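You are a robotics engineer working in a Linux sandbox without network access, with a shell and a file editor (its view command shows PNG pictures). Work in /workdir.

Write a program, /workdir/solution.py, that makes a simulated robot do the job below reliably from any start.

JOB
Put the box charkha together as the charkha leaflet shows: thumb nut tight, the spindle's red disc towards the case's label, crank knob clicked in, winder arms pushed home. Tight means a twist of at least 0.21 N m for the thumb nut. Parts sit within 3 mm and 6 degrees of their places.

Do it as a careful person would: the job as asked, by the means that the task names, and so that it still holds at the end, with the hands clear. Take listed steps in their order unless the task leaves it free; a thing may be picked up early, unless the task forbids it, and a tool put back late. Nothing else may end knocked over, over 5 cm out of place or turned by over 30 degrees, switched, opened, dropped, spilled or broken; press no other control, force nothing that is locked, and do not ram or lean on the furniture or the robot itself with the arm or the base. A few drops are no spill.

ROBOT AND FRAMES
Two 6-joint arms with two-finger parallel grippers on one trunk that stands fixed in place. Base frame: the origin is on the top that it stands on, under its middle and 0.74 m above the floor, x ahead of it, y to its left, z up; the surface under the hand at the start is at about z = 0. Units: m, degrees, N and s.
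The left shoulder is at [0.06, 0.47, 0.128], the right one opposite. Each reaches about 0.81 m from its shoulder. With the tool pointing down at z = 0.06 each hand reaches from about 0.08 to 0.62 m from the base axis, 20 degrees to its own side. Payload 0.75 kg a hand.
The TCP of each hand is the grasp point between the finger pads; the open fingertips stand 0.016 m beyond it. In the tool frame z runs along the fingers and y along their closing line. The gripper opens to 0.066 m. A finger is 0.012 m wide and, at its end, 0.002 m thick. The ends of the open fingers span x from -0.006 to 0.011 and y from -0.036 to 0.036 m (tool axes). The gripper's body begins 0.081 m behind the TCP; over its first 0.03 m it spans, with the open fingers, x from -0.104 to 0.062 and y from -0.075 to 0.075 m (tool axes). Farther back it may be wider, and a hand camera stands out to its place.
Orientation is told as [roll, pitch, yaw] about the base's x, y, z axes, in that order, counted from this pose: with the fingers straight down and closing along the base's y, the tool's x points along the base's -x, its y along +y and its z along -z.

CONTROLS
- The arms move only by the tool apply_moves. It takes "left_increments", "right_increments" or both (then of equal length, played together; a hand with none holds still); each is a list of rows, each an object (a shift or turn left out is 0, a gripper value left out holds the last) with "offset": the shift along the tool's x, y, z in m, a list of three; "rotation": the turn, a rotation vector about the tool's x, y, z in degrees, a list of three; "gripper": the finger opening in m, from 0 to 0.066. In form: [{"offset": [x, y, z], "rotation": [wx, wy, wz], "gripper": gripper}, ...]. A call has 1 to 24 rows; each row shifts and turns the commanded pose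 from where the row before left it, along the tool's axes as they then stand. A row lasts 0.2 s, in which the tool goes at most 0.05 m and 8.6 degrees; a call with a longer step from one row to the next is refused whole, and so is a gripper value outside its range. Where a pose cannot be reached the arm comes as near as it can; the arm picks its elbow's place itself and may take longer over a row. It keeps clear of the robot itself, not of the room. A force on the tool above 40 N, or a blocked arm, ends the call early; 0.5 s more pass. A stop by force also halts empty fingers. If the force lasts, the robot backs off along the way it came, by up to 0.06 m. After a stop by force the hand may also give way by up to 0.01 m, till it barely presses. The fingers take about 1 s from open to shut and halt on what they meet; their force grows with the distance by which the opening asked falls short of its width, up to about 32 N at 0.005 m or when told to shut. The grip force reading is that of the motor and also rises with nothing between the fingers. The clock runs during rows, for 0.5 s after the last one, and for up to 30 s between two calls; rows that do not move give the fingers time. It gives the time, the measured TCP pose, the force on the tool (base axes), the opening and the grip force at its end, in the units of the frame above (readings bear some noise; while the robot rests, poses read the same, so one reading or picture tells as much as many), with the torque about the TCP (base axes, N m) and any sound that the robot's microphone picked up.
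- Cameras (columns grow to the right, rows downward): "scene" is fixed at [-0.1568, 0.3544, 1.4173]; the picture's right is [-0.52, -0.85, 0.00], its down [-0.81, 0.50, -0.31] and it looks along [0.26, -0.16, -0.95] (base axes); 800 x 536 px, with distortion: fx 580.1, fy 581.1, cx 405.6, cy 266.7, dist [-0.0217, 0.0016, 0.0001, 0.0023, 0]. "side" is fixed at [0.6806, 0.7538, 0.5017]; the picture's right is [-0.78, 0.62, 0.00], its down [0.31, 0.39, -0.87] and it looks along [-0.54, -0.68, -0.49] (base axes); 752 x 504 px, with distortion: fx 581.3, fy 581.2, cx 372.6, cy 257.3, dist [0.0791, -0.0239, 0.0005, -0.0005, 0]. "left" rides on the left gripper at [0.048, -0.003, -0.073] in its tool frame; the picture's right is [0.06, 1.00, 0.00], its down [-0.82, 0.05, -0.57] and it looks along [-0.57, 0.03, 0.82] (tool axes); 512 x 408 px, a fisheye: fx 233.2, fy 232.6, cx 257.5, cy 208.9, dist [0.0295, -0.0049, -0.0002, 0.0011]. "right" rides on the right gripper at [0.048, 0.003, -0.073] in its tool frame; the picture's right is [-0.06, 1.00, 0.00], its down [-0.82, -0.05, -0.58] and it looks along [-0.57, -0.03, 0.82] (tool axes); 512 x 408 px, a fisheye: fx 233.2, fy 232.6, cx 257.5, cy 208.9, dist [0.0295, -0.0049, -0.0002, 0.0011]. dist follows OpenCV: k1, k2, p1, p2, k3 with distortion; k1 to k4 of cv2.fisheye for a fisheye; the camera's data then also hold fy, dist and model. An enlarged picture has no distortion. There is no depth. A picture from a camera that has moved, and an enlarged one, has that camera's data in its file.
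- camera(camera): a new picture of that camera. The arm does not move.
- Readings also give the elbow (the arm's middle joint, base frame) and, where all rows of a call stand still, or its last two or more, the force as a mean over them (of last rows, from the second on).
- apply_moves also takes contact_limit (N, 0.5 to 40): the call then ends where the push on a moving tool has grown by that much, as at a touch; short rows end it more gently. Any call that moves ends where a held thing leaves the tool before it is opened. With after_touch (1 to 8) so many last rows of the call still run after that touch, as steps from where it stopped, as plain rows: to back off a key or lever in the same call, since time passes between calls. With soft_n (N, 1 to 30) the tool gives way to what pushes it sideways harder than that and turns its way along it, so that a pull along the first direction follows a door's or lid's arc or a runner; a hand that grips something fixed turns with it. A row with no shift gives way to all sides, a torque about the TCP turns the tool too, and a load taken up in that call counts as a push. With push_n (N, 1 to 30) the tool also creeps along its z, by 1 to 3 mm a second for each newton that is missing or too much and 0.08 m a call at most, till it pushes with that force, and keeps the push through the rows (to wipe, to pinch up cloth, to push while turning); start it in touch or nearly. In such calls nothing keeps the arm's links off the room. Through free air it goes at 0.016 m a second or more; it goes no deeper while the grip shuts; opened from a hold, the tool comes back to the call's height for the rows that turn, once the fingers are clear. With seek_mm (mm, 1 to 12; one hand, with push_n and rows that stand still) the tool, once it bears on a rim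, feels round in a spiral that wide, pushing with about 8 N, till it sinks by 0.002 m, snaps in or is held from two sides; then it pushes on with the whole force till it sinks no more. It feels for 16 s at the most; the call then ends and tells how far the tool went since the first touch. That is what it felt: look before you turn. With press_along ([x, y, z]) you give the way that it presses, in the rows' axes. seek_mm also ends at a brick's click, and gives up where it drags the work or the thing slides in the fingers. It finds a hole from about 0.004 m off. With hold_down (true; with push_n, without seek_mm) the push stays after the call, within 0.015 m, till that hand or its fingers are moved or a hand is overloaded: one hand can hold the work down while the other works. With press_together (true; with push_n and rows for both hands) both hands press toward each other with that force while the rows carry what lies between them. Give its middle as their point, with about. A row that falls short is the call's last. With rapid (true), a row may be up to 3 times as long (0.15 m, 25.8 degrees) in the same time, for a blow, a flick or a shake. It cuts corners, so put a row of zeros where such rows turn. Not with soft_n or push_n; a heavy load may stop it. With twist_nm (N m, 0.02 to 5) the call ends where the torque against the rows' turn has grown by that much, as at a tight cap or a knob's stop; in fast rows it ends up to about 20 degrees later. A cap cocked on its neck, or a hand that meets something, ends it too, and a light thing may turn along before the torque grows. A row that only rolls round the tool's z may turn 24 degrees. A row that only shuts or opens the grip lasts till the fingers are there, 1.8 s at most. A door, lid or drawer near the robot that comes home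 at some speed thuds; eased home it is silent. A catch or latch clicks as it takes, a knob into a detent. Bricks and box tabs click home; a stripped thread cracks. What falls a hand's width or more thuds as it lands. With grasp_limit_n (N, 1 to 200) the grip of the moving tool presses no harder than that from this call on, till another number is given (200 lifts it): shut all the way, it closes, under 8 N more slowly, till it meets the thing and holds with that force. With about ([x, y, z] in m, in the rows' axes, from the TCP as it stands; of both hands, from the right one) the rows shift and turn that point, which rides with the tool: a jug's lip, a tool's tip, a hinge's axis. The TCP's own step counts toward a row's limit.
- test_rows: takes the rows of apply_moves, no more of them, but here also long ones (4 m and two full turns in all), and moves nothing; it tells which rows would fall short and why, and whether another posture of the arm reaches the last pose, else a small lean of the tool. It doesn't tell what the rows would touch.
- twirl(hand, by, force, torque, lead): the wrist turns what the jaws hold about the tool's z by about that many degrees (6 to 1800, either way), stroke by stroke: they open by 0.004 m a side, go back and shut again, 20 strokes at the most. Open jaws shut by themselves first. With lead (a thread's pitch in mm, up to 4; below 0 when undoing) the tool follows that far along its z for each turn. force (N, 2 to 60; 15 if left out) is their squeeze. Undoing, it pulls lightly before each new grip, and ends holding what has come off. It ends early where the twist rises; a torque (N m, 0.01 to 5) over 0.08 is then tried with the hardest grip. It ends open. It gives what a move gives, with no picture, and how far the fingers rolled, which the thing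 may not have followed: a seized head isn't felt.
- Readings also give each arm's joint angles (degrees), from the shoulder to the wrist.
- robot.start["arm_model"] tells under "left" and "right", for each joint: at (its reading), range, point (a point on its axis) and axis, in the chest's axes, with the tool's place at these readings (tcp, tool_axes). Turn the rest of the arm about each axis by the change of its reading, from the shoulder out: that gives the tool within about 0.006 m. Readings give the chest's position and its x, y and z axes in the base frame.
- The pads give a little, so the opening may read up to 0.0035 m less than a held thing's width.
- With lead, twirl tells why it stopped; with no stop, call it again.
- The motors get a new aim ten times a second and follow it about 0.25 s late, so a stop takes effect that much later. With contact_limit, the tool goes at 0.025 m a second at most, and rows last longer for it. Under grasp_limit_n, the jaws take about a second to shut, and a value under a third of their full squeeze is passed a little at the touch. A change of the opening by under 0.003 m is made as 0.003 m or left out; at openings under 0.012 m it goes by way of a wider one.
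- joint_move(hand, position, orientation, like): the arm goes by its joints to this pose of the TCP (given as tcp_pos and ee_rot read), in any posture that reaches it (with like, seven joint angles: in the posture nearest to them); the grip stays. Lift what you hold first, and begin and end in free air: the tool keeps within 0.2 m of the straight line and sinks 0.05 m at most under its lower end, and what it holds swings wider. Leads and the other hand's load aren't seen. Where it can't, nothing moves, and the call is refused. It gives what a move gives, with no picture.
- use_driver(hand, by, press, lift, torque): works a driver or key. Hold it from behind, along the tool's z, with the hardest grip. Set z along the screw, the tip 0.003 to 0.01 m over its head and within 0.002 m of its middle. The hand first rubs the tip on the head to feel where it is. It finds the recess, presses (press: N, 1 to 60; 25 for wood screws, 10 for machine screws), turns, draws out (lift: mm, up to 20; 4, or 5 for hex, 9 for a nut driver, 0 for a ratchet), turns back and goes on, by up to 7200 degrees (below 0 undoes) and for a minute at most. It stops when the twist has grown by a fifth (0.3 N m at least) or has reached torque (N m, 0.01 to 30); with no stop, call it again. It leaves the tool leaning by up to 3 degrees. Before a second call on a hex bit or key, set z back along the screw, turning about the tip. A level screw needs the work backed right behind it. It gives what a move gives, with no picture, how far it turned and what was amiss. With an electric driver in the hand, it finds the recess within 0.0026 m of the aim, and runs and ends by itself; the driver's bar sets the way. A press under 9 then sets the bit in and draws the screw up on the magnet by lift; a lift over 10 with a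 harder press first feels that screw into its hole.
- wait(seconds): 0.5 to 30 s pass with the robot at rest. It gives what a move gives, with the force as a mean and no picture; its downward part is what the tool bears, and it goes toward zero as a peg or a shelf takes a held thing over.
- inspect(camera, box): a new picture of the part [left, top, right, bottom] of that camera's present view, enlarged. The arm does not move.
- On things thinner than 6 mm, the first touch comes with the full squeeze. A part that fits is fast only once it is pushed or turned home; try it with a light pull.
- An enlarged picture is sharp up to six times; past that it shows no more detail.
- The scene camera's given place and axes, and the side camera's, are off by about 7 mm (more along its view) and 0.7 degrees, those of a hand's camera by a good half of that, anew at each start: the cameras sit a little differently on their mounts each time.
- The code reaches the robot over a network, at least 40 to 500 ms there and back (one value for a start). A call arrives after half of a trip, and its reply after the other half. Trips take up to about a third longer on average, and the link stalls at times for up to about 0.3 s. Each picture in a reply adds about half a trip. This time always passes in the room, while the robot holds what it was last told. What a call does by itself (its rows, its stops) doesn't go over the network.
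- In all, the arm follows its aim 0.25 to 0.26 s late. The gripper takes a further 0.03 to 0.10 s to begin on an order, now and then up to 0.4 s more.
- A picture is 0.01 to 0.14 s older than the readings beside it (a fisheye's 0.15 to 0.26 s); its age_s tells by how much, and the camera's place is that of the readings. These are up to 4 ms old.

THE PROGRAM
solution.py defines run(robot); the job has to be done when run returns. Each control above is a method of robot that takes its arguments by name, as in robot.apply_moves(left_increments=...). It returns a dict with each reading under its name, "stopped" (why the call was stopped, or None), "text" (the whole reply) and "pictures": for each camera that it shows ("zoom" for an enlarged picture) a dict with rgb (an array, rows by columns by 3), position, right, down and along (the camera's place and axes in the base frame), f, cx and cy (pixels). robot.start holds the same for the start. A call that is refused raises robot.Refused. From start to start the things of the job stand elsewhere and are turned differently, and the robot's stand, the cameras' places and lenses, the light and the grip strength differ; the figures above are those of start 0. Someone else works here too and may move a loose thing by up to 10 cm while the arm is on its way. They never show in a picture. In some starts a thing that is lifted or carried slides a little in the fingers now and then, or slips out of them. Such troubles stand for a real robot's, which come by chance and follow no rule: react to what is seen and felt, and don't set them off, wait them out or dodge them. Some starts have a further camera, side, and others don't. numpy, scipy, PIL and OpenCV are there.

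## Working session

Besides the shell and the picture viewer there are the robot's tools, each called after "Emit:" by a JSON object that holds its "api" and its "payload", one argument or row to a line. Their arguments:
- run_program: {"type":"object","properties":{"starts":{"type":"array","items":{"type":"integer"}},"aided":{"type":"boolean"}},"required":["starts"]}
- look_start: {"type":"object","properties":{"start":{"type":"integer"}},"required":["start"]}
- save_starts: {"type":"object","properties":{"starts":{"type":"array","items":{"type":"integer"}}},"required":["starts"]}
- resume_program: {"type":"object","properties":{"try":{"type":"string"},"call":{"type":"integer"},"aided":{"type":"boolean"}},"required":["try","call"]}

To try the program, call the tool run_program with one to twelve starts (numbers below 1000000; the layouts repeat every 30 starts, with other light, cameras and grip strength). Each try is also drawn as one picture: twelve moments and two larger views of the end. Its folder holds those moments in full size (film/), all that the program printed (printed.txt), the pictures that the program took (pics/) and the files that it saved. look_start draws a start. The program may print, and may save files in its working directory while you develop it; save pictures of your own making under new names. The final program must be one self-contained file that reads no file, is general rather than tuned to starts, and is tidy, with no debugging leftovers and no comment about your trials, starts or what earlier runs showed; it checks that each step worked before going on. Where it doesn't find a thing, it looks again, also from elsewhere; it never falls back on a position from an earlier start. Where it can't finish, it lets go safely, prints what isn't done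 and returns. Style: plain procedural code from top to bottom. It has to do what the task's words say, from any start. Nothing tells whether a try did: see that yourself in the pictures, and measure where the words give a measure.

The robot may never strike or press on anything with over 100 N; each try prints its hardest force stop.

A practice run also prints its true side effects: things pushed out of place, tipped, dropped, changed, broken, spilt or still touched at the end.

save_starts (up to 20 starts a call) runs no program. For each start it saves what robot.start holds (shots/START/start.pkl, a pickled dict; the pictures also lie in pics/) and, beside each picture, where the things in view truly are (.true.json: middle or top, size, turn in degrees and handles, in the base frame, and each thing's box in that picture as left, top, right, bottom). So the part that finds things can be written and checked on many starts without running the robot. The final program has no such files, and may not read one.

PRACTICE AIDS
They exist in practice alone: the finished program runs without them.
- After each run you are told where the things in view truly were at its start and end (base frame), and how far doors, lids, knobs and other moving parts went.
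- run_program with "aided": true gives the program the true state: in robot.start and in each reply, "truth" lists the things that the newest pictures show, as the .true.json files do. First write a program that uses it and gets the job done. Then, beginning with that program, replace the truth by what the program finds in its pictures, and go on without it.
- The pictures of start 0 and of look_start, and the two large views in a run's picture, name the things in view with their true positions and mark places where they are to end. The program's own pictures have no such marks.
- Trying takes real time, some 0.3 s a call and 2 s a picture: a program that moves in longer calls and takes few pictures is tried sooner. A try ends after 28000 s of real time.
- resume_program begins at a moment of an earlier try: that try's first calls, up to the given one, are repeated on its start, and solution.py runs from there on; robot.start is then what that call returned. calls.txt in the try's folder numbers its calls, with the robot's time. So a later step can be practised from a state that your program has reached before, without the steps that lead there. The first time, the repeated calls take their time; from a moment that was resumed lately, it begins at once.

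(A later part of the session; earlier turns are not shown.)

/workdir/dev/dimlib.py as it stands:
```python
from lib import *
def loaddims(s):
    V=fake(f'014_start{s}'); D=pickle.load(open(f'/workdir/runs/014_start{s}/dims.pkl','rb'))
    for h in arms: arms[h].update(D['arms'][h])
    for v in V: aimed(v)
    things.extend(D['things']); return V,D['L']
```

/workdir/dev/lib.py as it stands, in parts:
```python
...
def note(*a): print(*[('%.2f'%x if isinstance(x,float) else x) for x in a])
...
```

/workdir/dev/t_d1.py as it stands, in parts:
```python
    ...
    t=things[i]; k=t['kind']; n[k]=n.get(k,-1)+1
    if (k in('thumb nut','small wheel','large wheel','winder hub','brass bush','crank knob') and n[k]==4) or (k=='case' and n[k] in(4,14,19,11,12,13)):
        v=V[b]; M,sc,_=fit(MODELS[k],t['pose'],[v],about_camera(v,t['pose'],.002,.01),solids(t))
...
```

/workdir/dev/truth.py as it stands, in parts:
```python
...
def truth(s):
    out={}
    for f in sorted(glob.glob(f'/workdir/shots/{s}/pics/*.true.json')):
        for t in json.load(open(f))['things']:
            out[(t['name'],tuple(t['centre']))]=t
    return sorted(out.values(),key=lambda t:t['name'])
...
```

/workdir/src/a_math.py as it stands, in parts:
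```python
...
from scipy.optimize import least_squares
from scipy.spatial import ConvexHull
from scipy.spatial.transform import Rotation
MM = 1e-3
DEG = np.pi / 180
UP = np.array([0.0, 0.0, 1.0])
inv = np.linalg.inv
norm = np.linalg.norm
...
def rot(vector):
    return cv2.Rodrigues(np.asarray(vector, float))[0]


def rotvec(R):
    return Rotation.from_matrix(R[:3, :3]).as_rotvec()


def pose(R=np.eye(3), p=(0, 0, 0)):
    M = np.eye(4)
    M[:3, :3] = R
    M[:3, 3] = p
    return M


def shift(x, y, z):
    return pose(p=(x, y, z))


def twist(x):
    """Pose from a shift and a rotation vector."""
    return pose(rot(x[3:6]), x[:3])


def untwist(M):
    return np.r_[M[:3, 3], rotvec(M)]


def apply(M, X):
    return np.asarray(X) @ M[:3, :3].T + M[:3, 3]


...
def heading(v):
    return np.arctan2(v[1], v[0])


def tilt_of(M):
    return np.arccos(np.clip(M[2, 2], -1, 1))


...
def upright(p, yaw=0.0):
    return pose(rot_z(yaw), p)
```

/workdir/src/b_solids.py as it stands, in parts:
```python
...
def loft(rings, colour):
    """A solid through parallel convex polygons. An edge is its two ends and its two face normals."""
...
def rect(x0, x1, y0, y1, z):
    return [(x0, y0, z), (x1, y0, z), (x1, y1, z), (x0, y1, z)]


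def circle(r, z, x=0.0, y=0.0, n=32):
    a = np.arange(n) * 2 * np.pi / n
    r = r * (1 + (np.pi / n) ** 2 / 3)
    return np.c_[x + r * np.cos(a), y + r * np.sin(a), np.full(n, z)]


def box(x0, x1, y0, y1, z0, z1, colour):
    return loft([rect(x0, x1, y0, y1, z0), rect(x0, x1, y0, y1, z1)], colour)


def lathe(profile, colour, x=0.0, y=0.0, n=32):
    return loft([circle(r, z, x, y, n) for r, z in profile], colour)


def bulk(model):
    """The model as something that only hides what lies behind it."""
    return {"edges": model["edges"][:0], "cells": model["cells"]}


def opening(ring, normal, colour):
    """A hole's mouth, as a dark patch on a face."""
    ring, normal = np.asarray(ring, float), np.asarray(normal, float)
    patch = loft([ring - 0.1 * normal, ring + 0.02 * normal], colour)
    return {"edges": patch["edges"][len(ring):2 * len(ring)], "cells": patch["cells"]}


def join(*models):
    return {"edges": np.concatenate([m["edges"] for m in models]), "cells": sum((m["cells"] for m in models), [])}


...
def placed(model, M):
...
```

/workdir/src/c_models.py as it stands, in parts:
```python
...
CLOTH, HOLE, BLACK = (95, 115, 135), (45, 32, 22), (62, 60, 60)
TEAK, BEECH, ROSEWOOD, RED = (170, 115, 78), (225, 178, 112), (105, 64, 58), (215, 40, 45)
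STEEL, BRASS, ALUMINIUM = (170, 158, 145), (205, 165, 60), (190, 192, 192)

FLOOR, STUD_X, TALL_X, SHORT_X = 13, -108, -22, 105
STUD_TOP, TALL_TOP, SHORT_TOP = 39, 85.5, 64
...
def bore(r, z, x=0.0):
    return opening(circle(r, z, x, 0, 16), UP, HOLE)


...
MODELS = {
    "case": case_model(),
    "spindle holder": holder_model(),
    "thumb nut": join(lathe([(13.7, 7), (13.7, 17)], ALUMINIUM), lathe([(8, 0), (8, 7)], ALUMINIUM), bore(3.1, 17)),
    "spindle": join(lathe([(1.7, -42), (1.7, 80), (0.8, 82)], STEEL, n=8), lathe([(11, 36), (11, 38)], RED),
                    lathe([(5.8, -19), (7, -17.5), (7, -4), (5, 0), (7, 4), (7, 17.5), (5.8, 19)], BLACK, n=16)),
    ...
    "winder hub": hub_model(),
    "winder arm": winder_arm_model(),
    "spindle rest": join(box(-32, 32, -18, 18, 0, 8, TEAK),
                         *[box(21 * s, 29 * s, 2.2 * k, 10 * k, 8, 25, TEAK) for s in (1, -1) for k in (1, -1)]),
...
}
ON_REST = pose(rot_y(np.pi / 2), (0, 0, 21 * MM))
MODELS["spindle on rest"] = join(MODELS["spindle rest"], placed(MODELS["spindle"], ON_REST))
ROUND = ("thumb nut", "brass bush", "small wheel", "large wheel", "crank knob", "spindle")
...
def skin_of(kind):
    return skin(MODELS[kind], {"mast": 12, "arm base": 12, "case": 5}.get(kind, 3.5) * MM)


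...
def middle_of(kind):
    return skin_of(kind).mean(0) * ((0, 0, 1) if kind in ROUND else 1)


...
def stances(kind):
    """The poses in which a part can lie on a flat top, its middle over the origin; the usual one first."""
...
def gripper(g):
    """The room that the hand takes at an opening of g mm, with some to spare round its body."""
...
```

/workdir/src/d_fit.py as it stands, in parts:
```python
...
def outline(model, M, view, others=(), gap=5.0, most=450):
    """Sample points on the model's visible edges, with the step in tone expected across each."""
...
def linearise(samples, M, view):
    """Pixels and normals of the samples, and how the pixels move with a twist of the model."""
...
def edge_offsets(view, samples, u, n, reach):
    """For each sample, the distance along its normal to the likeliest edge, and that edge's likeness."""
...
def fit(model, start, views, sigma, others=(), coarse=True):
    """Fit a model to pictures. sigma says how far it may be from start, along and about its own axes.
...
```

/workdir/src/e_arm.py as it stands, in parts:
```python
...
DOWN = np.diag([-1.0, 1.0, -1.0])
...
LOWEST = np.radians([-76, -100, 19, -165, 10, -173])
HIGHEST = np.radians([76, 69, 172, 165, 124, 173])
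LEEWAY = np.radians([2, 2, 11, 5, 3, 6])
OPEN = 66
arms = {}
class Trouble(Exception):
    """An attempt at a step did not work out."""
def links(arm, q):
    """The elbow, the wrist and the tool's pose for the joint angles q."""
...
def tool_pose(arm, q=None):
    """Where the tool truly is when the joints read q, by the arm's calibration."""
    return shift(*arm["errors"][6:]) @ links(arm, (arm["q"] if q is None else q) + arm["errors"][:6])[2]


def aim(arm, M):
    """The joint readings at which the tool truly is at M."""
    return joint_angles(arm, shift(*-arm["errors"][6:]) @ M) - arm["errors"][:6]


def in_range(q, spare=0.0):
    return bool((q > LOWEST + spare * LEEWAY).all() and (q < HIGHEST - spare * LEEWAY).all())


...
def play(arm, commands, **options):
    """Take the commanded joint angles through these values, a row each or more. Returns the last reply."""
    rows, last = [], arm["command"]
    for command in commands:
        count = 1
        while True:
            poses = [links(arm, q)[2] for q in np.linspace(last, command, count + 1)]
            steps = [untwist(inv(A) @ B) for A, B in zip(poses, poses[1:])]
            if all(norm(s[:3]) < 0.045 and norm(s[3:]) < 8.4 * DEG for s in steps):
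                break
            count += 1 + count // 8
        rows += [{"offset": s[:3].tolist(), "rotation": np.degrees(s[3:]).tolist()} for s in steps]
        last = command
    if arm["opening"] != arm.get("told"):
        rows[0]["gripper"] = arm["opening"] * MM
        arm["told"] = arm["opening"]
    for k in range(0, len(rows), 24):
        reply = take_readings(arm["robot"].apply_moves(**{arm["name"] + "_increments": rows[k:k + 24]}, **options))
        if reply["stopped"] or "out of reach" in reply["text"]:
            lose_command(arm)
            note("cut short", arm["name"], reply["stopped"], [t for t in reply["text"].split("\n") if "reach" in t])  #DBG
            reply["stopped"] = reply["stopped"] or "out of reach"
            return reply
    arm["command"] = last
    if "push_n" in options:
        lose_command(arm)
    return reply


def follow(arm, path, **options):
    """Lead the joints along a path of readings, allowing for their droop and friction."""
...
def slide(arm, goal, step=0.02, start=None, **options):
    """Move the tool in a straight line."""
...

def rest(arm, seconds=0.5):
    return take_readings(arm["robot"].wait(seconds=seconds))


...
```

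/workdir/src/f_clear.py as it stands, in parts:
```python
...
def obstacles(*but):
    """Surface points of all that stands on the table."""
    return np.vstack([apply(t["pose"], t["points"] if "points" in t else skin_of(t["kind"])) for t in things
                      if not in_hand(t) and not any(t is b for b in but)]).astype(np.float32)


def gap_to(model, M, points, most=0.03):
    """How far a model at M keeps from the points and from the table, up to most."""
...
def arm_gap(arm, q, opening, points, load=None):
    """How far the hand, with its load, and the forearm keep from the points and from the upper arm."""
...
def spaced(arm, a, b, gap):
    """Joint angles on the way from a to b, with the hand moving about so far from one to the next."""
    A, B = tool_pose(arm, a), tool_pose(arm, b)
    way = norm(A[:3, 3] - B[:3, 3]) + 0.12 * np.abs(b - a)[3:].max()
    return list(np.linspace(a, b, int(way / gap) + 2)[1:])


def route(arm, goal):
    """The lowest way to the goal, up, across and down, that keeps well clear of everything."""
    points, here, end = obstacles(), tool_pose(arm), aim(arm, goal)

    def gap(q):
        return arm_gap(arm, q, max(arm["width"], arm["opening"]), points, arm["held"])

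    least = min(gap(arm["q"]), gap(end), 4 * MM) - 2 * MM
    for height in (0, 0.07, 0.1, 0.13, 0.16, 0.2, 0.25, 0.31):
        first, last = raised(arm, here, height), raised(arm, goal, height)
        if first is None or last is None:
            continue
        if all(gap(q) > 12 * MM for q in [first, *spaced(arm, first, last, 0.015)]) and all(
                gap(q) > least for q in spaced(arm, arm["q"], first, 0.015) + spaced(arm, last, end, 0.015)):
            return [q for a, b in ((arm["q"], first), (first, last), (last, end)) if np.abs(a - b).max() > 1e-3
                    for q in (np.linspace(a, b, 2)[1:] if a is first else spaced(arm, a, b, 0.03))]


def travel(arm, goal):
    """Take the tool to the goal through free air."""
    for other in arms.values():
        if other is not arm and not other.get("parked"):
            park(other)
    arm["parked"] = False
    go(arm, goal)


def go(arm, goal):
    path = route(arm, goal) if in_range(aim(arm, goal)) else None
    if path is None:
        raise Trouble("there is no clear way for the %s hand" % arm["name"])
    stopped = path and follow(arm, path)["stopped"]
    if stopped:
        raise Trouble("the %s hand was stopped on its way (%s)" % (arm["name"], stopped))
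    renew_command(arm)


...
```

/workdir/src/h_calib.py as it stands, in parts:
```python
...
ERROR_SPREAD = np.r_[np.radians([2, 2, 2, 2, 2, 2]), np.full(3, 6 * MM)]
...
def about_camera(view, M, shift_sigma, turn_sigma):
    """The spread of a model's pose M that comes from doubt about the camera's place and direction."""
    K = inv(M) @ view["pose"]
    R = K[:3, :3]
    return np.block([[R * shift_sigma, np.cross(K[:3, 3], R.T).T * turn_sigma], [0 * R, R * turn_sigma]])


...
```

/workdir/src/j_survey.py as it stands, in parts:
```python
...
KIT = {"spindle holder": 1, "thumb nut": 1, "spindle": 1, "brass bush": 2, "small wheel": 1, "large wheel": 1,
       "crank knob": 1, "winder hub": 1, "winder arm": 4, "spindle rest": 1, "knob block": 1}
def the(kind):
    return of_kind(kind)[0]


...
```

View /workdir/dev/s.png

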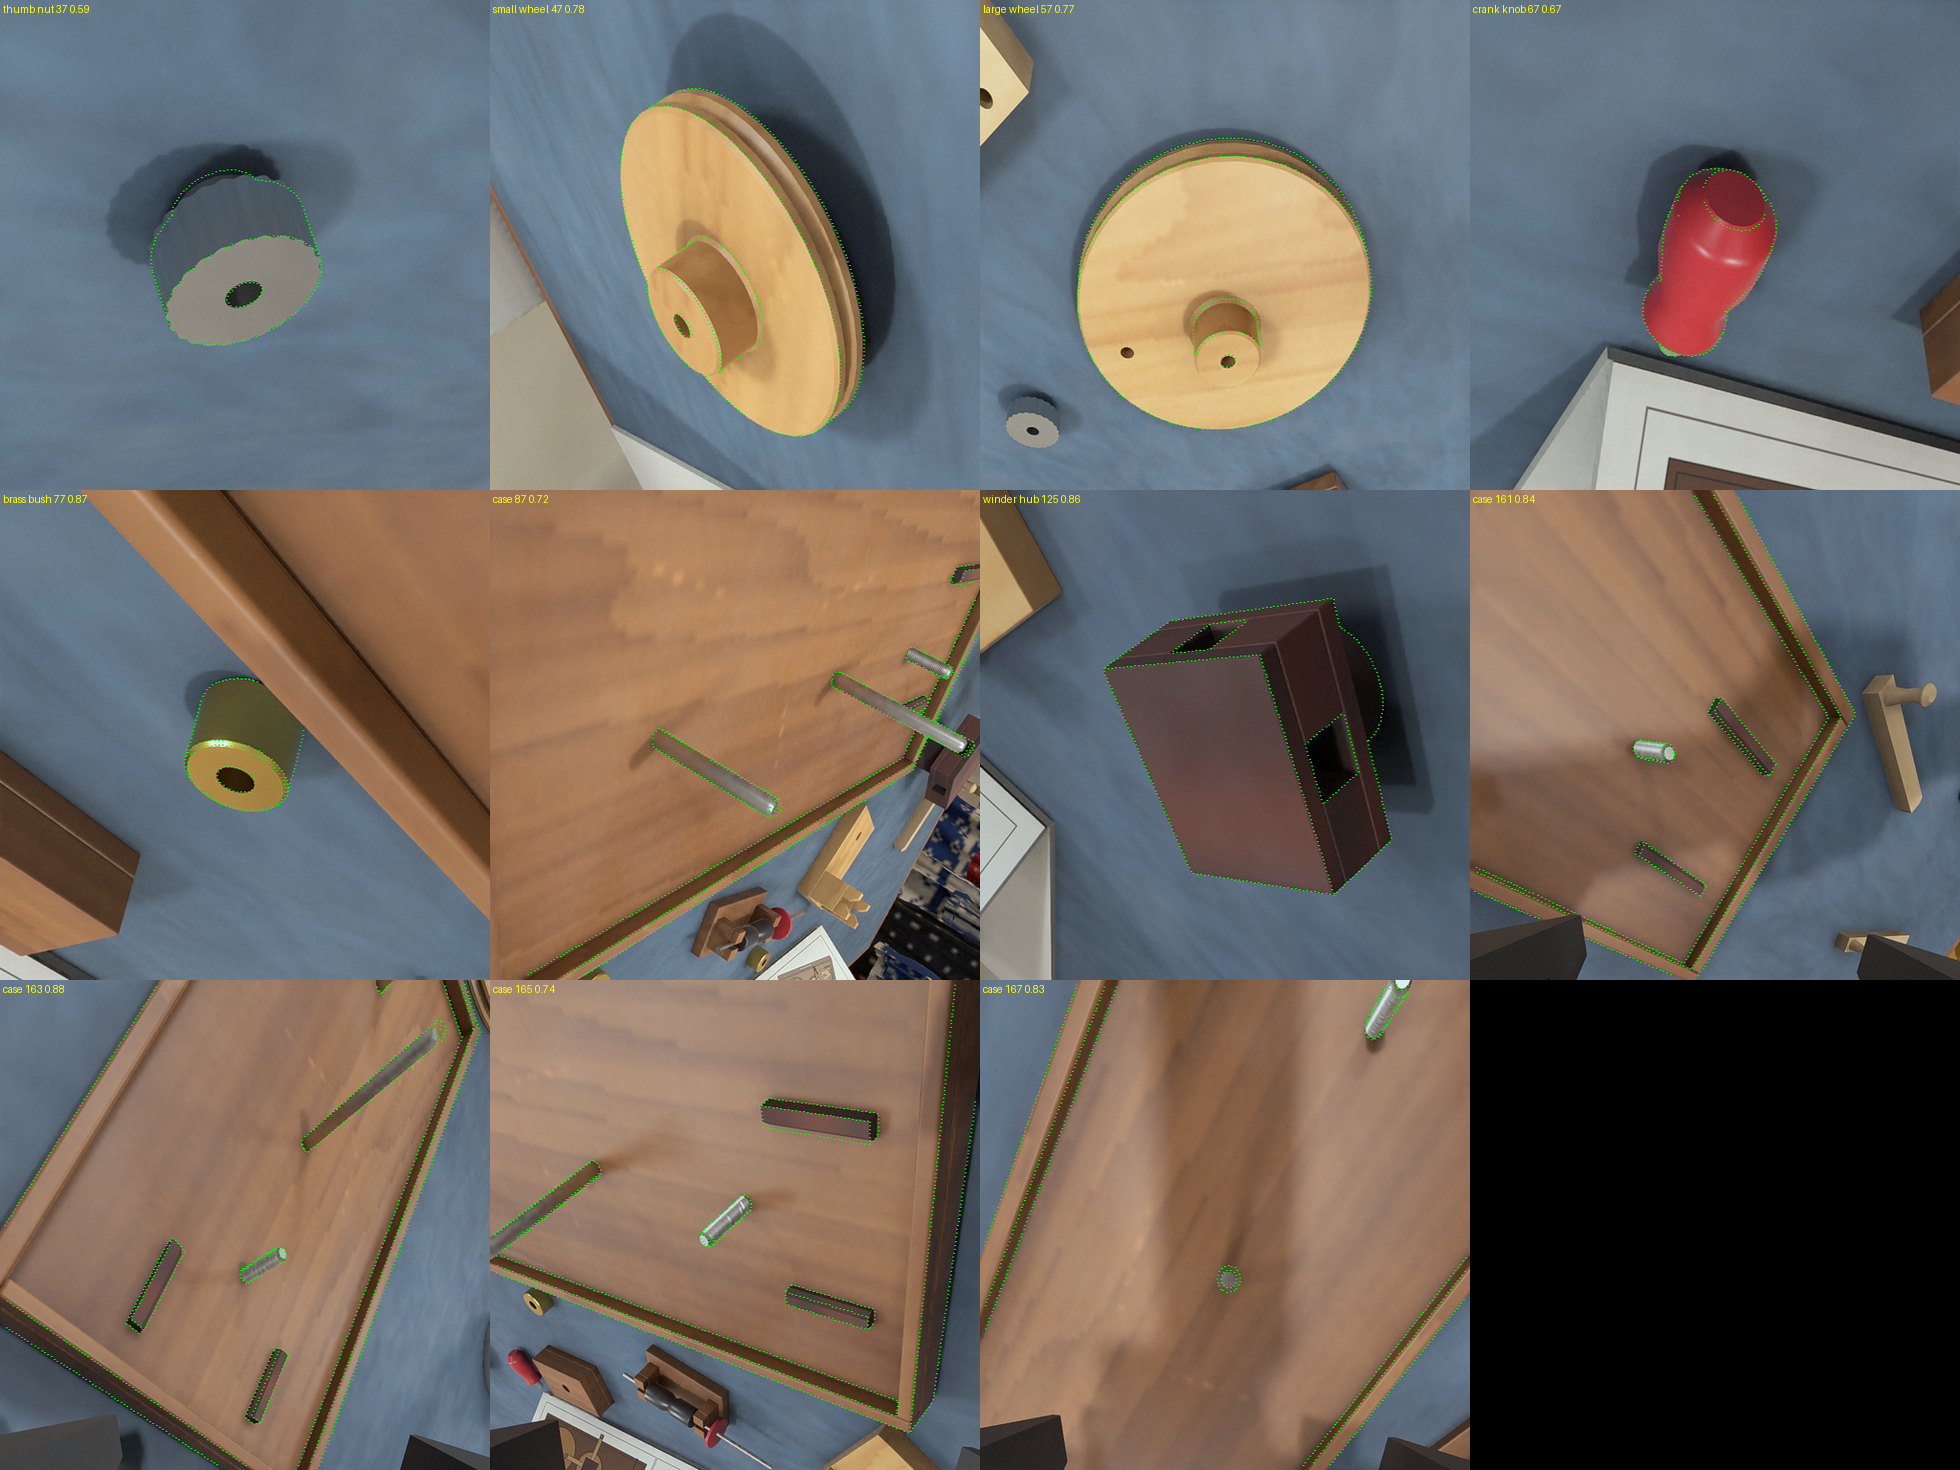

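```bash
cd /workdir/dev; cat > bundle.py <<'E'
from dimlib import *
import scipy.sparse as sp, scipy.sparse.linalg as spl
def case(L=190,W=80,rim=24.7,wall=7,floor=16,sx=-108,sh=42,a1=-22,h1=86,a2=105,h2=66,r=3,ch=1,cz=1.5,rx0=-166,rx1=-126,ry=33,rw=3,rh=21,z0=0):
    pin=lambda x,h: lathe([(r,floor),(r,h-cz),(r-ch,h)],STEEL,x,0,12)
    shell=loft([rect(-L,L,-W,W,z0),rect(-L,L,-W,W,rim),rect(-L+wall,L-wall,-W+wall,W-wall,rim+1e-4),rect(-L+wall,L-wall,-W+wall,W-wall,floor)],TEAK); shell['cells']=[]
    walls=[box(-L,L,-W,W,z0,floor,TEAK),box(-L,L,-W,-W+wall,z0,rim,TEAK),box(-L,L,W-wall,W,z0,rim,TEAK),box(-L,-L+wall,-W,W,z0,rim,TEAK),box(L-wall,L,-W,W,z0,rim,TEAK)]
    return join(shell,*map(bulk,walls),pin(sx,sh),pin(a1,h1),pin(a2,h2),*[box(rx0,rx1,y-rw,y+rw,floor,rh,ROSEWOOD) for y in(-ry,ry)])
def holder(L=38,W=29,t=12,hx=22,hr=3.6,px=-26,pw=11,py=21,nb=34,g0=2,g1=6,nz=40,H=46):
    P=[box(-L,L,-W,W,0,t,BEECH),bore(hr,t,hx)]
    for s in(1,-1):
        P.append(box(px-pw,px+pw,py*s,W*s,t,nb,BEECH)); P+=[loft([rect(px+k*g,px+k*pw,py*s,W*s,z) for g,z in((g0,nb),(g0,nz),(g1,H))],BEECH) for k in(1,-1)]
    return join(*P)
def nut(r=13.7,z0=5,H=17,rb=8,hr=3.1): return join(lathe([(r,z0),(r,H)],ALUMINIUM),lathe([(rb,0),(rb,z0)],ALUMINIUM),bore(hr,H))
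def bush(r=9,H=12,c=.5,hr=3.3): return join(lathe([(r-c,0),(r,c),(r,H-c),(r-c,H)],BRASS),bore(hr,H))
def small(r=44,z0=16,z1=24.5,rb=15,H=40,hr=3.4): return join(lathe([(r,z0),(r,z1)],BEECH,n=48),lathe([(rb,z1),(rb,H)],BEECH),lathe([(15,0),(15,z0)],BEECH),bore(hr,H))
def large(r=66,z0=1,z1=12,rb=15,H=32,hr=3.4,cx=47,cr=3): return join(lathe([(r,z0),(r,z1)],BEECH,n=64),lathe([(rb,z1),(rb,H)],BEECH),bore(hr,H),bore(cr,z1,cx))
def hub(w=25,z0=20,H=42,rb=14,sw=6.3,sh=6.3,sz=31.2):
    so=opening([(w,y,sz+z) for y,z in((-sw,-sh),(sw,-sh),(sw,sh),(-sw,sh))],(1,0,0),(15,10,10))
    return join(box(-w,w,-w,w,z0,H,ROSEWOOD),lathe([(rb,0),(rb,z0)],ROSEWOOD),*[placed(so,upright((0,0,0),k*np.pi/2)) for k in range(4)])
def warm(L=44,cl=4,cw=4.1,w=6,h=6,px=37,r0=4.4,r1=2.9,r2=4.9,r3=3.2,z1=24,z2=36,H=39):
    return join(loft([[(x,-a,h-b),(x,a,h-b),(x,a,h+b),(x,-a,h+b)] for x,a,b in((-L,cw,cw),(-L+cl,w,h),(L,w,h))],BEECH),lathe([(r0,2*h),(r1,z1),(r2,z2),(r3,H)],BEECH,px,0,12))
def knob(r0=2,z1=2.5,rp=2.9,zf=10.5,rf=7.9,zf2=12.5,rw=6.4,zw=18,rb=9,zb=30.5,rs=8.5,zs=37.4,rt=5.3,z0=1):
    return join(lathe([(r0,z0),(rp,z1),(rp,zf)],STEEL,n=12),lathe([(rf,zf),(rf,zf2),(rw,zw),(rb,zb),(rs,zs),(rt,41)],RED,n=20))
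def spindle(rr=1.7,a=-42,b=82,rd=11,d0=36,d1=38,rw=7,lw=19,rg=5):
    return join(lathe([(rr,a),(rr,b-2),(.8,b)],STEEL,n=8),lathe([(rd,d0),(rd,d1)],RED),lathe([(rw-1.2,-lw),(rw,1.5-lw),(rw,-4),(rg,0),(rw,4),(rw,lw-1.5),(rw-1.2,lw)],BLACK,n=16))
def srest(L=32,W=18,t=8,p0=21,p1=29,g=2.2,pw=10,H=25): return join(box(-L,L,-W,W,0,t,TEAK),*[box(p0*s,p1*s,g*k,pw*k,t,H,TEAK) for s in(1,-1) for k in(1,-1)])
B={'case':case,'spindle holder':holder,'thumb nut':nut,'brass bush':bush,'small wheel':small,'large wheel':large,'winder hub':hub,'winder arm':warm,'crank knob':knob,'spindle':spindle,'spindle rest':srest}
import inspect as I
P={k:{n:float(p.default) for n,p in I.signature(f).parameters.items()} for k,f in B.items()}; P0={k:dict(p) for k,p in P.items()}
N=0
def alloc(n):
    global N; N+=n; return np.arange(N-n,N)
DI={k:alloc(len(p)) for k,p in P.items()}
A={};O={};G=[]
for s in (18,28):
    V,L=loaddims(s); T=list(things)
    for h in arms: A[s,h]=dict(arm=dict(arms[h]),ix=alloc(15),x=np.r_[arms[h]['errors'],np.zeros(6)],m0=arms[h]['mount'])
    ci=[i for i,t in enumerate(T) if t['kind']=='case'][0]
    L=L+[(ci,v['n'],None) for v in V[:28] if v.get('model')=='fisheye' and v['width']>60]
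    for i,a,b in L:
        t=T[i]; k=t['kind']
        if k=='large wheel' and (s,i) not in O:
            tt=[u for u in truth(s) if u['name']==k][0]; t['pose']=upright(t['pose'][:3,3],tt['yaw']*DEG)
        if (s,i) not in O: O[s,i]=dict(k=k,M=t['pose'] if k in('crank knob','spindle') else upright(t['pose'][:3,3]*(1,1,0),heading(t['pose'][:,0])),ix=alloc(6))
        vs=[V[b]] if b and k!='case' else [V[b],V[a]] if b else [V[a]]
        oth=[(MODELS[u['kind']],u['pose']) for u in T if u is not t and u['kind'] in KIT]
        M,sc,_=fit(B[k](**P[k]),O[s,i]['M'],vs,about_camera(vs[0],O[s,i]['M'],.002,.008),oth)
        if sc>.4: G.append(dict(s=s,i=i,vs=vs,K=inv(vs[0]['pose'])@M,ix=alloc(6),n=np.zeros(6),oth=oth))
print(len(G),N)
def cam(a,x,q): return tool_pose(dict(a['arm'],errors=x[:9]),q)@a['m0']@twist(x[9:])
for it,reach in enumerate((5,4,4,3,3,3,2.5,2.5,2.5)):
    ms={k:(B[k](**P[k]),[B[k](**{**P[k],f:P[k][f]+.01})['edges'] for f in P[k]]) for k in B}
    rows=[]
    for g in G:
        v0=g['vs'][0]; a=A[g['s'],v0['arm']]; o=O[g['s'],g['i']]; m,dm=ms[o['k']]; q=v0['q']+g['n']
        K=inv(cam(a,a['x'],q))@o['M']; Kl=g['K'] if it<2 else K
        Ja=np.array([untwist(inv(K)@inv(cam(a,a['x']+e,q))@o['M']) for e in np.eye(15)*1e-6]).T/1e-6
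        Jt=np.c_[Ja,Ja[:,:6],np.eye(6)]; t0=untwist(inv(Kl)@K)
        for v in g['vs']:
            M=v['pose']@Kl; sm=outline(m,M,v,g['oth'],5,500)
            if len(sm['X'])<8: continue
            u,n,J2=linearise(sm,M,v); d,w=edge_offsets(v,sm,u,n,reach if v.get('model')!='fisheye' else 2); J=(n[:,None]@J2)[:,0]; e=sm['edge']
            Jd=np.array([((E[e,0]+sm['part'][:,None]*(E[e,1]-E[e,0])-sm['X'])*J[:,:3]).sum(1)/.01 for E in dm]).T
            rows.append((np.r_[a['ix'],g['ix'],o['ix'],DI[o['k']]],np.c_[J@Jt,Jd],d-J@t0,w*sm['weight'],d))
    pw=np.zeros(N); px=np.zeros(N)
    for k in B: pw[DI[k]]=1/1.5**2; px[DI[k]]=[P0[k][f]-P[k][f] for f in P[k]]
    for a in A.values(): pw[a['ix']]=1/np.r_[ERROR_SPREAD,[.003]*3,[.008]*3]**2; px[a['ix']]=-a['x']
    for g in G: pw[g['ix']]=1/(.1*DEG)**2; px[g['ix']]=-g['n']
    for o in O.values(): pw[o['ix']]=1/np.array([.01,.01,.01,.1,.1,.01] if o['k'] in('crank knob','spindle') else [.01,.01,1e-6,1e-6,1e-6,.1])**2
    x=None
    for _ in range(4):
        H=np.diag(pw); b=pw*px
        for ix,J,d,w,d0 in rows:
            r=d0 if x is None else d-J@x[ix]
            ww=w/(1+(r/(reach*.35))**2)**2; H[np.ix_(ix,ix)]+=J.T@(J*ww[:,None]); b[ix]+=J.T@(d*ww)
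        x=np.linalg.solve(H,b)
    for k in B:
        for f,j in zip(P[k],DI[k]): P[k][f]+=x[j]
    for a in A.values(): a['x']=a['x']+x[a['ix']]
    for o in O.values(): o['M']=o['M']@twist(x[o['ix']])
    for g in G:
        g['n']=g['n']+x[g['ix']]; v0=g['vs'][0]; a=A[g['s'],v0['arm']]; g['K']=inv(cam(a,a['x'],v0['q']+g['n']))@O[g['s'],g['i']]['M']
sd=np.sqrt(np.diag(inv(H)))
for k in B: print(k,' '.join('%s=%.2f(%d)'%(f,P[k][f],sd[j]*100) for f,j in zip(P[k],DI[k])))
for key,a in A.items(): print(key,a['x'][:6]/DEG,a['x'][6:9]/MM,'mount (tool axes)',a['m0'][:3,:3]@a['x'][9:12]/MM,a['m0'][:3,:3]@a['x'][12:]/DEG)
print('noise',np.std([g['n'] for g in G],0)/DEG)
for o in O.values():
    if o['k'] in('crank knob','spindle'): print(o['k'],o['M'][2,3]*1e3,o['M'][2,2])
pickle.dump((P,A,O,[{k:v for k,v in g.items() if k not in('vs','oth')}|{'n0':[v['n'] for v in g['vs']]} for g in G]),open('bundle.pkl','wb'))
E
time python3 bundle.py
```

```text
184 1415
case L=190.31(13) W=80.07(5) rim=24.94(21) wall=6.87(1) floor=16.49(22) sx=-107.98(9) sh=42.84(23) a1=-22.03(6) h1=85.92(21) a2=105.19(9) h2=66.78(23) r=2.79(1) ch=0.89(3) cz=2.15(15) rx0=-166.03(14) rx1=-126.46(11) ry=32.91(3) rw=3.11(1) rh=21.30(22) z0=4.55(24)
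spindle holder L=38.08(4) W=29.06(3) t=11.59(3) hx=22.06(6) hr=3.56(3) px=-26.02(3) pw=10.89(2) py=21.08(3) nb=33.70(11) g0=2.08(4) g1=5.91(4) nz=39.55(10) H=45.85(7)
thumb nut r=13.86(3) z0=5.68(39) H=17.63(36) rb=6.86(62) hr=3.28(1)
brass bush r=8.98(1) H=12.14(3) c=0.59(1) hr=3.28(0)
small wheel r=44.10(7) z0=15.29(39) z1=23.68(38) rb=15.23(4) H=38.94(37) hr=3.27(4)
large wheel r=66.11(10) z0=1.40(38) z1=11.52(37) rb=15.45(10) H=32.16(36) hr=3.19(5) cx=48.13(14) cr=3.01(8)
winder hub w=25.00(3) z0=18.98(17) H=41.05(16) rb=14.95(13) sw=6.33(2) sh=6.06(3) sz=30.56(17)
winder arm L=44.16(7) cl=4.13(12) cw=4.37(4) w=6.16(1) h=6.02(2) px=37.13(6) r0=4.46(3) r1=2.42(4) r2=4.82(2) r3=3.06(5) z1=27.71(26) z2=36.04(9) H=39.14(11)
crank knob r0=1.72(5) z1=1.93(14) rp=2.87(2) zf=9.95(9) rf=7.90(2) zf2=13.13(11) rw=6.43(2) zw=16.96(9) rb=8.93(3) zb=26.10(11) rs=8.84(3) zs=36.79(4) rt=5.02(3) z0=0.00(12)
spindle rr=1.45(1) a=-41.98(17) b=82.12(22) rd=10.64(4) d0=36.18(10) d1=38.14(11) rw=6.72(2) lw=19.11(6) rg=4.94(7)
spindle rest L=31.98(6) W=17.98(3) t=6.76(2) p0=21.01(4) p1=28.98(5) g=2.22(3) pw=9.95(2) H=24.24(5)
(18, 'right') [-0.22  0.04 -0.02  0.65 -0.22 -1.27] [-0.68 -2.23  1.11] mount (tool axes) [ 0.02 -0.13  0.84] [-0.02  0.16 -0.06]
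(18, 'left') [ 1.45  0.05 -0.05 -4.41  0.22  1.49] [0.63 2.32 0.36] mount (tool axes) [0.4  0.29 0.21] [ 0.15 -0.05  0.07]
(28, 'right') [-0.66 -0.05  0.18  1.15 -0.06 -0.75] [ 0.5  -1.13  1.23] mount (tool axes) [0.03 0.06 0.64] [ 0.03  0.12 -0.04]
(28, 'left') [-0.38  0.13 -0.08  0.13 -1.66 -4.08] [-0.56  1.07  0.95] mount (tool axes) [0.3  0.08 0.3 ] [ 0.19  0.04 -0.22]
noise [0.03 0.04 0.03 0.04 0.04 0.04]
crank knob 7.648043514639608 0.06255983891023535
spindle 21.214797078220467 -0.0029163591007509487
crank knob 7.54545961119436 0.06534658247095271
spindle 21.510735912179605 0.002858285871512083
real	0m22.101s
user	0m30.516s
sys	0m0.842s
```

```bash
cd /workdir; python3 - <<'E'
p='/workdir/src/c_models.py'; s=open(p).read()
a=s.index("FLOOR, STUD_X"); b=s.index("ON_REST =")
s=s[:a]+'''FLOOR, RIM, STUD_X, TALL_X, SHORT_X = 16, 24.45, -108, -22, 105
STUD_TOP, TALL_TOP, SHORT_TOP = 42.3, 85.6, 66.2
HOLDER_HOLE, NOTCH_X, CRANK_X, DISC_TOP, SOCKET_Z = 22, -26, 48, 11.5, 31.5


def bore(r, z, x=0.0):
    return opening(circle(r, z, x, 0, 16), UP, HOLE)


def case_fittings():
    pins = [lathe([(2.8, FLOOR), (2.8, top - 2), (1.9, top)], STEEL, x, 0, 12)
            for x, top in ((STUD_X, STUD_TOP), (TALL_X, TALL_TOP), (SHORT_X, SHORT_TOP))]
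    return join(*pins, *[box(-166, -126.4, y - 3.1, y + 3.1, FLOOR, 20.8, ROSEWOOD) for y in (-32.9, 32.9)])


def case_model():
    outer, inner = (-190.1, 190.1, -80, 80), (-183.2, 183.2, -73.15, 73.15)
    rims = loft([rect(*outer, 0), rect(*outer, RIM), rect(*inner, RIM + 1e-4), rect(*inner, FLOOR)], TEAK)
    boards = [box(*outer, 0, FLOOR, TEAK)]
    boards += [box(*outer[:2], inner[k], outer[k], 0, RIM, TEAK) for k in (2, 3)]
    boards += [box(inner[k], outer[k], *outer[2:], 0, RIM, TEAK) for k in (0, 1)]
    return join({"edges": rims["edges"][4:16], "cells": []}, *map(bulk, boards), case_fittings())


def holder_model():
    pieces = [box(-38, 38, -29, 29, 0, 11.7, BEECH), bore(3.55, 11.7, HOLDER_HOLE)]
    for s in (1, -1):
        pieces.append(box(NOTCH_X - 10.9, NOTCH_X + 10.9, 21.05 * s, 29 * s, 11.7, 33.8, BEECH))
        pieces += [loft([rect(NOTCH_X + k * gap, NOTCH_X + k * 10.9, 21.05 * s, 29 * s, z)
                         for gap, z in ((2.1, 33.8), (2.1, 39.7), (5.9, 45.9))], BEECH) for k in (1, -1)]
    return join(*pieces)


def hub_model():
    socket = opening([(25, y, SOCKET_Z + z) for y, z in ((-6.3, -6.1), (6.3, -6.1), (6.3, 6.1), (-6.3, 6.1))],
                     (1, 0, 0), (15, 10, 10))
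    return join(box(-25, 25, -25, 25, 20, 42, ROSEWOOD), lathe([(15, 0), (15, 20)], ROSEWOOD),
                *[placed(socket, upright((0, 0, 0), k * np.pi / 2)) for k in range(4)])


def winder_arm_model():
    bar = loft([[(x, -w, 6 - w), (x, w, 6 - w), (x, w, 6 + w), (x, -w, 6 + w)]
                for x, w in ((-44.1, 4.35), (-40, 6.08), (44.1, 6.08))], BEECH)
    return join(bar, lathe([(4.45, 12.08), (2.45, 27.7), (4.8, 36), (3.05, 39.1)], BEECH, 37.1, 0, 12))


MODELS = {
    "case": case_model(),
    "spindle holder": holder_model(),
    "thumb nut": join(lathe([(13.85, 5), (13.85, 17)], ALUMINIUM), lathe([(7, 0), (7, 5)], ALUMINIUM), bore(3.28, 17)),
    "spindle": join(lathe([(1.45, -42), (1.45, 80), (0.8, 82)], STEEL, n=8), lathe([(10.65, 36.1), (10.65, 38.1)], RED),
                    lathe([(5.5, -19), (6.75, -17.5), (6.75, -4), (4.95, 0), (6.75, 4), (6.75, 17.5), (5.5, 19)],
                          BLACK, n=16)),
    "brass bush": join(lathe([(8.4, 0), (8.98, 0.6), (8.98, 11.5), (8.4, 12.1)], BRASS), bore(3.28, 12.1)),
    "small wheel": join(lathe([(44, 16.3), (44, 24.7)], BEECH, n=48), lathe([(15.2, 24.7), (15.2, 40)], BEECH),
                        lathe([(15, 0), (15, 16.3)], BEECH), bore(3.27, 40)),
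    "large wheel": join(lathe([(66, 1.3), (66, DISC_TOP)], BEECH, n=64), lathe([(15.3, DISC_TOP), (15.3, 32)], BEECH),
                        bulk(lathe([(15, 0), (15, 1.3)], BEECH)), bore(3.25, 32)),
    "crank knob": join(lathe([(1.7, 0), (2.87, 1.9), (2.87, 10)], STEEL, n=12),
                       lathe([(7.9, 10), (7.9, 13.1), (6.45, 17), (8.93, 26.1), (8.85, 36.8), (5, 41)], RED, n=20)),
    "winder hub": hub_model(),
    "winder arm": winder_arm_model(),
    "spindle rest": join(box(-32, 32, -18, 18, 0, 7.3, TEAK),
                         *[box(21 * s, 29 * s, 2.2 * k, 10 * k, 7.3, 24.8, TEAK) for s in (1, -1) for k in (1, -1)]),
    "knob block": join(box(-30, 30, -20, 20, 0, 20, TEAK), bore(3.5, 20)),
    "mast": lathe([(50, 0), (50, 45), (28, 65), (28, 400)], BLACK, n=12),
    "arm base": lathe([(103, 0), (103, 15), (78, 30), (78, 160)], BLACK, n=16),
}
MODELS["wheel with hole"] = join(MODELS["large wheel"], bore(3, DISC_TOP, CRANK_X))
'''+s[b:]
s=s.replace("(0, 0, 21 * MM))","(0, 0, 21.3 * MM))")
open(p,'w').write(s)

p='/workdir/src/e_arm.py'; s=open(p).read()
s=s.replace('''        rows[0]["gripper"] = arm["opening"] * MM''','''        rows[len(rows) > 1]["gripper"] = arm["opening"] * MM''')
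s=s.replace('''def rest(arm, seconds=0.5):''','''def move(arm, goal, step=0.02, start=None):
    """The same, where nothing should be in the way."""
    stopped = slide(arm, goal, step, start)["stopped"]
    if stopped:
        raise Trouble("the %s hand was stopped (%s)" % (arm["name"], stopped))


def settle(arm, goal, way, tolerance, back=10 * MM):
    """Bring the tool to the goal along way, again and again until the joints' friction leaves it in line."""
    q = aim(arm, goal)
    run_up = aim(arm, shift(*-way * back) @ goal) - q
    run_up = np.where(np.abs(run_up) < 0.5 * DEG, np.where(run_up < 0, -0.5, 0.5) * DEG, run_up)
    if not in_range(q) or not in_range(q + run_up):
        raise Trouble("the place is out of reach")
    for attempt in range(6):
        stopped = follow(arm, [q + run_up * s for s in (1, 1, 0.7, 0.4, 0.15, 0)])["stopped"]
        if stopped:
            raise Trouble("the %s hand was stopped (%s)" % (arm["name"], stopped))
        off = tool_pose(arm)[:3, 3] - goal[:3, 3]
        aside, turned = norm(off - way * (off @ way)), norm(rotvec(inv(goal) @ tool_pose(arm)))
        note("  settle", off / MM, turned / DEG, (arm["q"] - q) / DEG)  #DBG
        if max(aside, 0.05 * turned, abs(off @ way) / 3) < tolerance * (1 + 0.15 * attempt):
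            return
        arm["trim"] = np.clip(arm["trim"] + (0.8 if attempt == 0 else 0.5) * (q - arm["q"]), -2 * DEG, 2 * DEG)


def rest(arm, seconds=0.5):''')
open(p,'w').write(s)

p='/workdir/src/f_clear.py'; s=open(p).read()
a=s.index("        if all(gap(q) > 12 * MM"); b=s.index("def travel")
s=s[:a]+'''        up, down = spaced(arm, arm["q"], first, 0.02), spaced(arm, last, end, 0.02)
        if all(gap(q) > 14 * MM for q in [first, *spaced(arm, first, last, 0.015)]) and all(
                gap(q) > least for q in up + down):
            return [*up, first, last, last, *down] if height else [end]


'''+s[b:]
s=s.replace('''    stopped = path and follow(arm, path)["stopped"]
''','''    arm["trim"] = np.zeros(6)
    stopped = follow(arm, path)["stopped"]
''')
open(p,'w').write(s)
E
cat > src/k_plan.py <<'E'
# ---------------------------------------------------------------- choosing grasps

ACROSS, ALONG, ENDS = (0, 1, 0), (1, 0, 0), (0, 0, 1)
# Where a part may be pinched: the point, the closing line, the width, and whether it can be fitted held so.
GRIPS = {
    "spindle holder": [((20, 0, 7), ACROSS, 58, True), ((-8, 0, 7), ACROSS, 58, False),
                       ((NOTCH_X, 25, 27), ALONG, 22, False), ((NOTCH_X, -25, 27), ALONG, 22, False)],
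    "thumb nut": [((0, 0, 12), ACROSS, 27.7, True)],
    "spindle": [((0, 0, 8), ACROSS, 13.5, True)],
    "brass bush": [((0, 0, 7), ACROSS, 18, True)],
    "small wheel": [((0, 0, 34), ACROSS, 30.4, True)],
    "large wheel": [((0, 0, 22), ACROSS, 30.6, True)],
    "crank knob": [((0, 0, 30), ACROSS, 17.8, True), ((0, 0, 20.5), ENDS, 41, False)],
    "winder hub": [((0, 0, 26), ACROSS, 50, True)],
    "winder arm": [((14, 0, 7), ACROSS, 12.2, True), ((-25, 0, 7), ACROSS, 12.2, False),
                   *[((37, 0, 23), (np.cos(a), np.sin(a), 0), 8, False) for a in np.arange(6) * np.pi / 6]],
}


@lru_cache(None)
def holds(kind):
    """The ways to hold a part: each grip from all sides and at several depths, as the part's pose in the tool."""
    found, pad_x = [], 0 if kind == "thumb nut" else 2
    for point, line, width, fits in GRIPS[kind]:
        first = UP * -1 if line != ENDS else np.array(ALONG, float)
        for angle in np.arange(48) * 7.5 * DEG if line != ENDS else np.arange(1):
            z = rot(np.multiply(line, angle)) @ first
            for y in (np.array(line, float), -np.array(line, float))[:1 if kind in ROUND and line != ENDS else 2]:
                R = np.c_[np.cross(y, z), y, z]
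                for depth in (8, 5.5, 3.5):
                    tool = pose(R, (point - R @ (pad_x, 0, 16 - depth)) * MM)
                    found.append({"grip": inv(tool), "width": width, "cost": 0.06 * (8 - depth) + 0.3 * (not fits),
                                  "fits": fits and (kind != "thumb nut" or angle == 0)})
    return found


def spins(kind):
    count = 24 if kind in ROUND else 4 if kind == "winder hub" else 1
    return [upright((0, 0, 0), k * 2 * np.pi / count) for k in range(count)]


def squared(kind, M):
    """The pose of a round part that lies on its side, rolled so that its y is level."""
    if kind not in ROUND or abs(M[2, 2]) > 0.9:
        return M
    return M @ upright((0, 0, 0), np.arctan2(M[2, 1], M[2, 0]))


def strain(q, M):
    """How awkward a pose of the tool is: leaning, stretched or near a joint's end."""
    near_end = np.clip(3 - np.minimum(q - LOWEST, HIGHEST - q) / LEEWAY, 0, 3)
    return (tilt_of(M @ pose(DOWN)) / (42 * DEG)) ** 2 + 0.12 * (near_end ** 2).sum() + 0.02 * abs(q[5])


def robot_allows(arm, M, width):
    """Near the robot's own base and mast, ask it whether it would let the tool get there."""
    if norm(M[:2, 3] - arm["shoulder"][:2]) > 0.22 and norm(M[:2, 3]) > 0.12:
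        return True
    end = aim(arm, M)
    way = [*np.linspace(arm["command"], aim(arm, shift(0.1, 0, 0.12) @ M), 7), aim(arm, shift(0, 0, 0.06) @ M), end]
    poses = [links(arm, q)[2] for q in way]
    rows = [{"offset": s[:3].tolist(), "rotation": np.degrees(s[3:]).tolist(), "gripper": width * MM}
            for s in (untwist(inv(A) @ B) for A, B in zip(poses, poses[1:]))]
    text = arm["robot"].test_rows(**{arm["name"] + "_increments": rows})["text"]
    note("  test", text[:150])  #DBG
    return "%d (" % len(rows) not in text


def site(thing, M, out=UP, stroke=0.0, least=3 * MM, prefer=None):
    """A pose of a part at which it is to be taken or let go, with what stands round it."""
    points = np.vstack([obstacles(thing), apply(M, skin_of(thing["kind"])[::2]).astype(np.float32)])
    own = len(points) - len(skin_of(thing["kind"])[::2])
    near = (np.abs(points[:own] - M[:3, 3]) < 0.33).all(1)
    return {"kind": thing["kind"], "pose": squared(thing["kind"], M), "points": points[:own][near], "own": points[own:],
            "away": out * (stroke + 15 * MM), "least": least, "prefer": prefer, "known": {}}


def opening_for(width):
    return min(OPEN, round(width + 13))


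def best_reach(arm, hold, place):
    """The easiest clear pose of the tool in which it has that hold on the part at that site: (cost, pose)."""
    key = arm["name"], id(hold)
    if key not in place["known"]:
        options = []
        for S in spins(place["kind"]):
            M = place["pose"] @ S @ inv(hold["grip"])
            if M[2, 2] < -0.25 and abs(M[2, 1]) < 0.12:
                qs = [aim(arm, shift(*away) @ M) for away in (0 * UP, place["away"], place["away"] + 25 * MM * UP)]
                if all(in_range(q, spare) for q, spare in zip(qs, (1, 0.8, 0.5))):
                    extra = place["prefer"](M, S) if place["prefer"] else 0
                    options.append((strain(qs[1], M) + extra, len(options), M, qs))
        place["known"][key] = best = (np.inf, None)
        g = opening_for(hold["width"])
        for cost, _, M, qs in sorted(options):
            if cost >= best[0] or gap_to(gripper(g), M, place["own"], 0.005) < 1.5 * MM:
                break
            lowest = apply(M, gripper(g)["cells"][0]["corners"])[:, 2].min()
            if lowest < place["own"][:, 2].min() + 1 * MM:
                break
            gap = arm_gap(arm, qs[0], g, place["points"])
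            if gap > place["least"]:
                gap = min(gap, arm_gap(arm, qs[1], g, place["points"]))
            cost += 0.6 * max(0, 1 - gap / (10 * MM)) ** 2
            if gap > place["least"] and cost < best[0]:
                place["known"][key] = best = (cost, M)
    return place["known"][key]


def reachable(place, only_fitting=False):
    """All holds, of either arm, that can be had at a site, as (cost, arm, hold), the best first."""
    found = []
    for hold in holds(place["kind"]):
        for arm in arms.values():
            if hold["fits"] or not only_fitting:
                cost = best_reach(arm, hold, place)[0] + hold["cost"]
                if cost < np.inf:
                    found.append((cost, arm, hold))
    return sorted(found, key=lambda f: f[0])


def cheapest(options, place, limit=np.inf):
    """Of holds that work at one site, the best that also works at another: (cost, arm, hold)."""
    best = (limit, None, None)
    for cost, arm, hold in options:
        if cost < best[0]:
            best = min(best, (cost + best_reach(arm, hold, place)[0], arm, hold), key=lambda b: b[0])
    return best


def free_spots(thing):
    """Places on the cloth or in the case where a part can be set down, with room for the fingers round it."""
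    case, kind = the("case")["pose"], thing["kind"]
    radius = norm(skin_of(kind) - middle_of(kind), axis=1).max()
    points = obstacles(thing)
    inside = (np.abs(apply(inv(case), points)[:, :2]) < (0.182, 0.072)).all(1) & (points[:, 2] < (FLOOR + 1) * MM)
    spots = [np.array([x, y, 0]) for x in np.arange(0.16, 0.5, 0.02) for y in np.arange(-0.3, 0.42, 0.02)]
    spots = [p for p in spots if (np.abs(apply(inv(case), p)[:2]) > (0.19, 0.08)).any()]
    spots += [apply(case, np.array([x, y, FLOOR]) * MM) for x in range(-70, 180, 15) for y in range(-45, 46, 15)]
    tree = cKDTree(points[~inside][:, :2])
    room = tree.query(np.array(spots)[:, :2])[0] - radius
    return [(p, r) for p, r in zip(spots, room) if r > 14 * MM]


def plan_carry(thing, goal):
    """How to get a part to its goal: (arm, hold, site), the site being the goal or one to take it anew from."""
    kind, usable = thing["kind"], []
    finishing = reachable(goal, True)
    for least in (3 * MM, 0, -4 * MM):
        here = site(thing, thing["pose"], least=least)
        for cost, arm, hold in reachable(here):
            if (arm["name"], id(hold)) not in thing.get("failed", ()):
                usable.append((cost + (3 * MM - least) * 300, arm, hold))
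        if usable:
            break
    cost, arm, hold = cheapest([u for u in usable if u[2]["fits"]], goal)
    best = (cost, arm, hold, goal)
    if usable and finishing and cost > usable[0][0] + finishing[0][0] + 1.2:
        shoulders = [usable[0][1]["shoulder"], finishing[0][1]["shoulder"]]
        spots = sorted(free_spots(thing), key=lambda s: max(abs(norm(s[0] - c) - 0.42) for c in shoulders)
                       + max(0, 0.05 - s[1]) * 2 + max(0, 0.22 - s[0][0]) + 0.1 * norm(s[0] - thing["pose"][:3, 3]))
        tried = []
        for p, _ in spots:
            if len(tried) < (3 if best[0] < 6 else 8) and all(norm(p - t) > 0.05 for t in tried):
                tried.append(p)
                stance = stances(kind)[0]
                for yaw in np.arange(1 if kind in ROUND and stance[2, 2] > 0.9 else 12) * 30 * DEG:
                    between = site(thing, upright(p, yaw) @ stance)
                    second = cheapest(finishing, between, best[0] - usable[0][0] - 1.2)
                    if second[1]:
                        first = cheapest(usable, between, best[0] - second[0] - 1.2)
                        if first[1]:
                            best = (first[0] + second[0] + 1.2, *first[1:], between)
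    if best[1] is None:
        raise Trouble("no grasp gets the %s to its place" % kind)
    note("plan", kind, best[0], best[1]["name"], "goal" if best[3] is goal else best[3]["pose"][:3, 3], "width", best[2]["width"], "depth", best[2]["cost"], "tilts", *[tilt_of(best_reach(best[1], best[2], s)[1] @ pose(DOWN)) / DEG for s in (here, best[3])])  #DBG
    return best[1], best[2], best_reach(best[1], best[2], here)[1], best[3]


E
sed -i 's/^from scipy.spatial import ConvexHull$/from scipy.spatial import ConvexHull, cKDTree/' src/a_math.py
```

```text
(no output)
```

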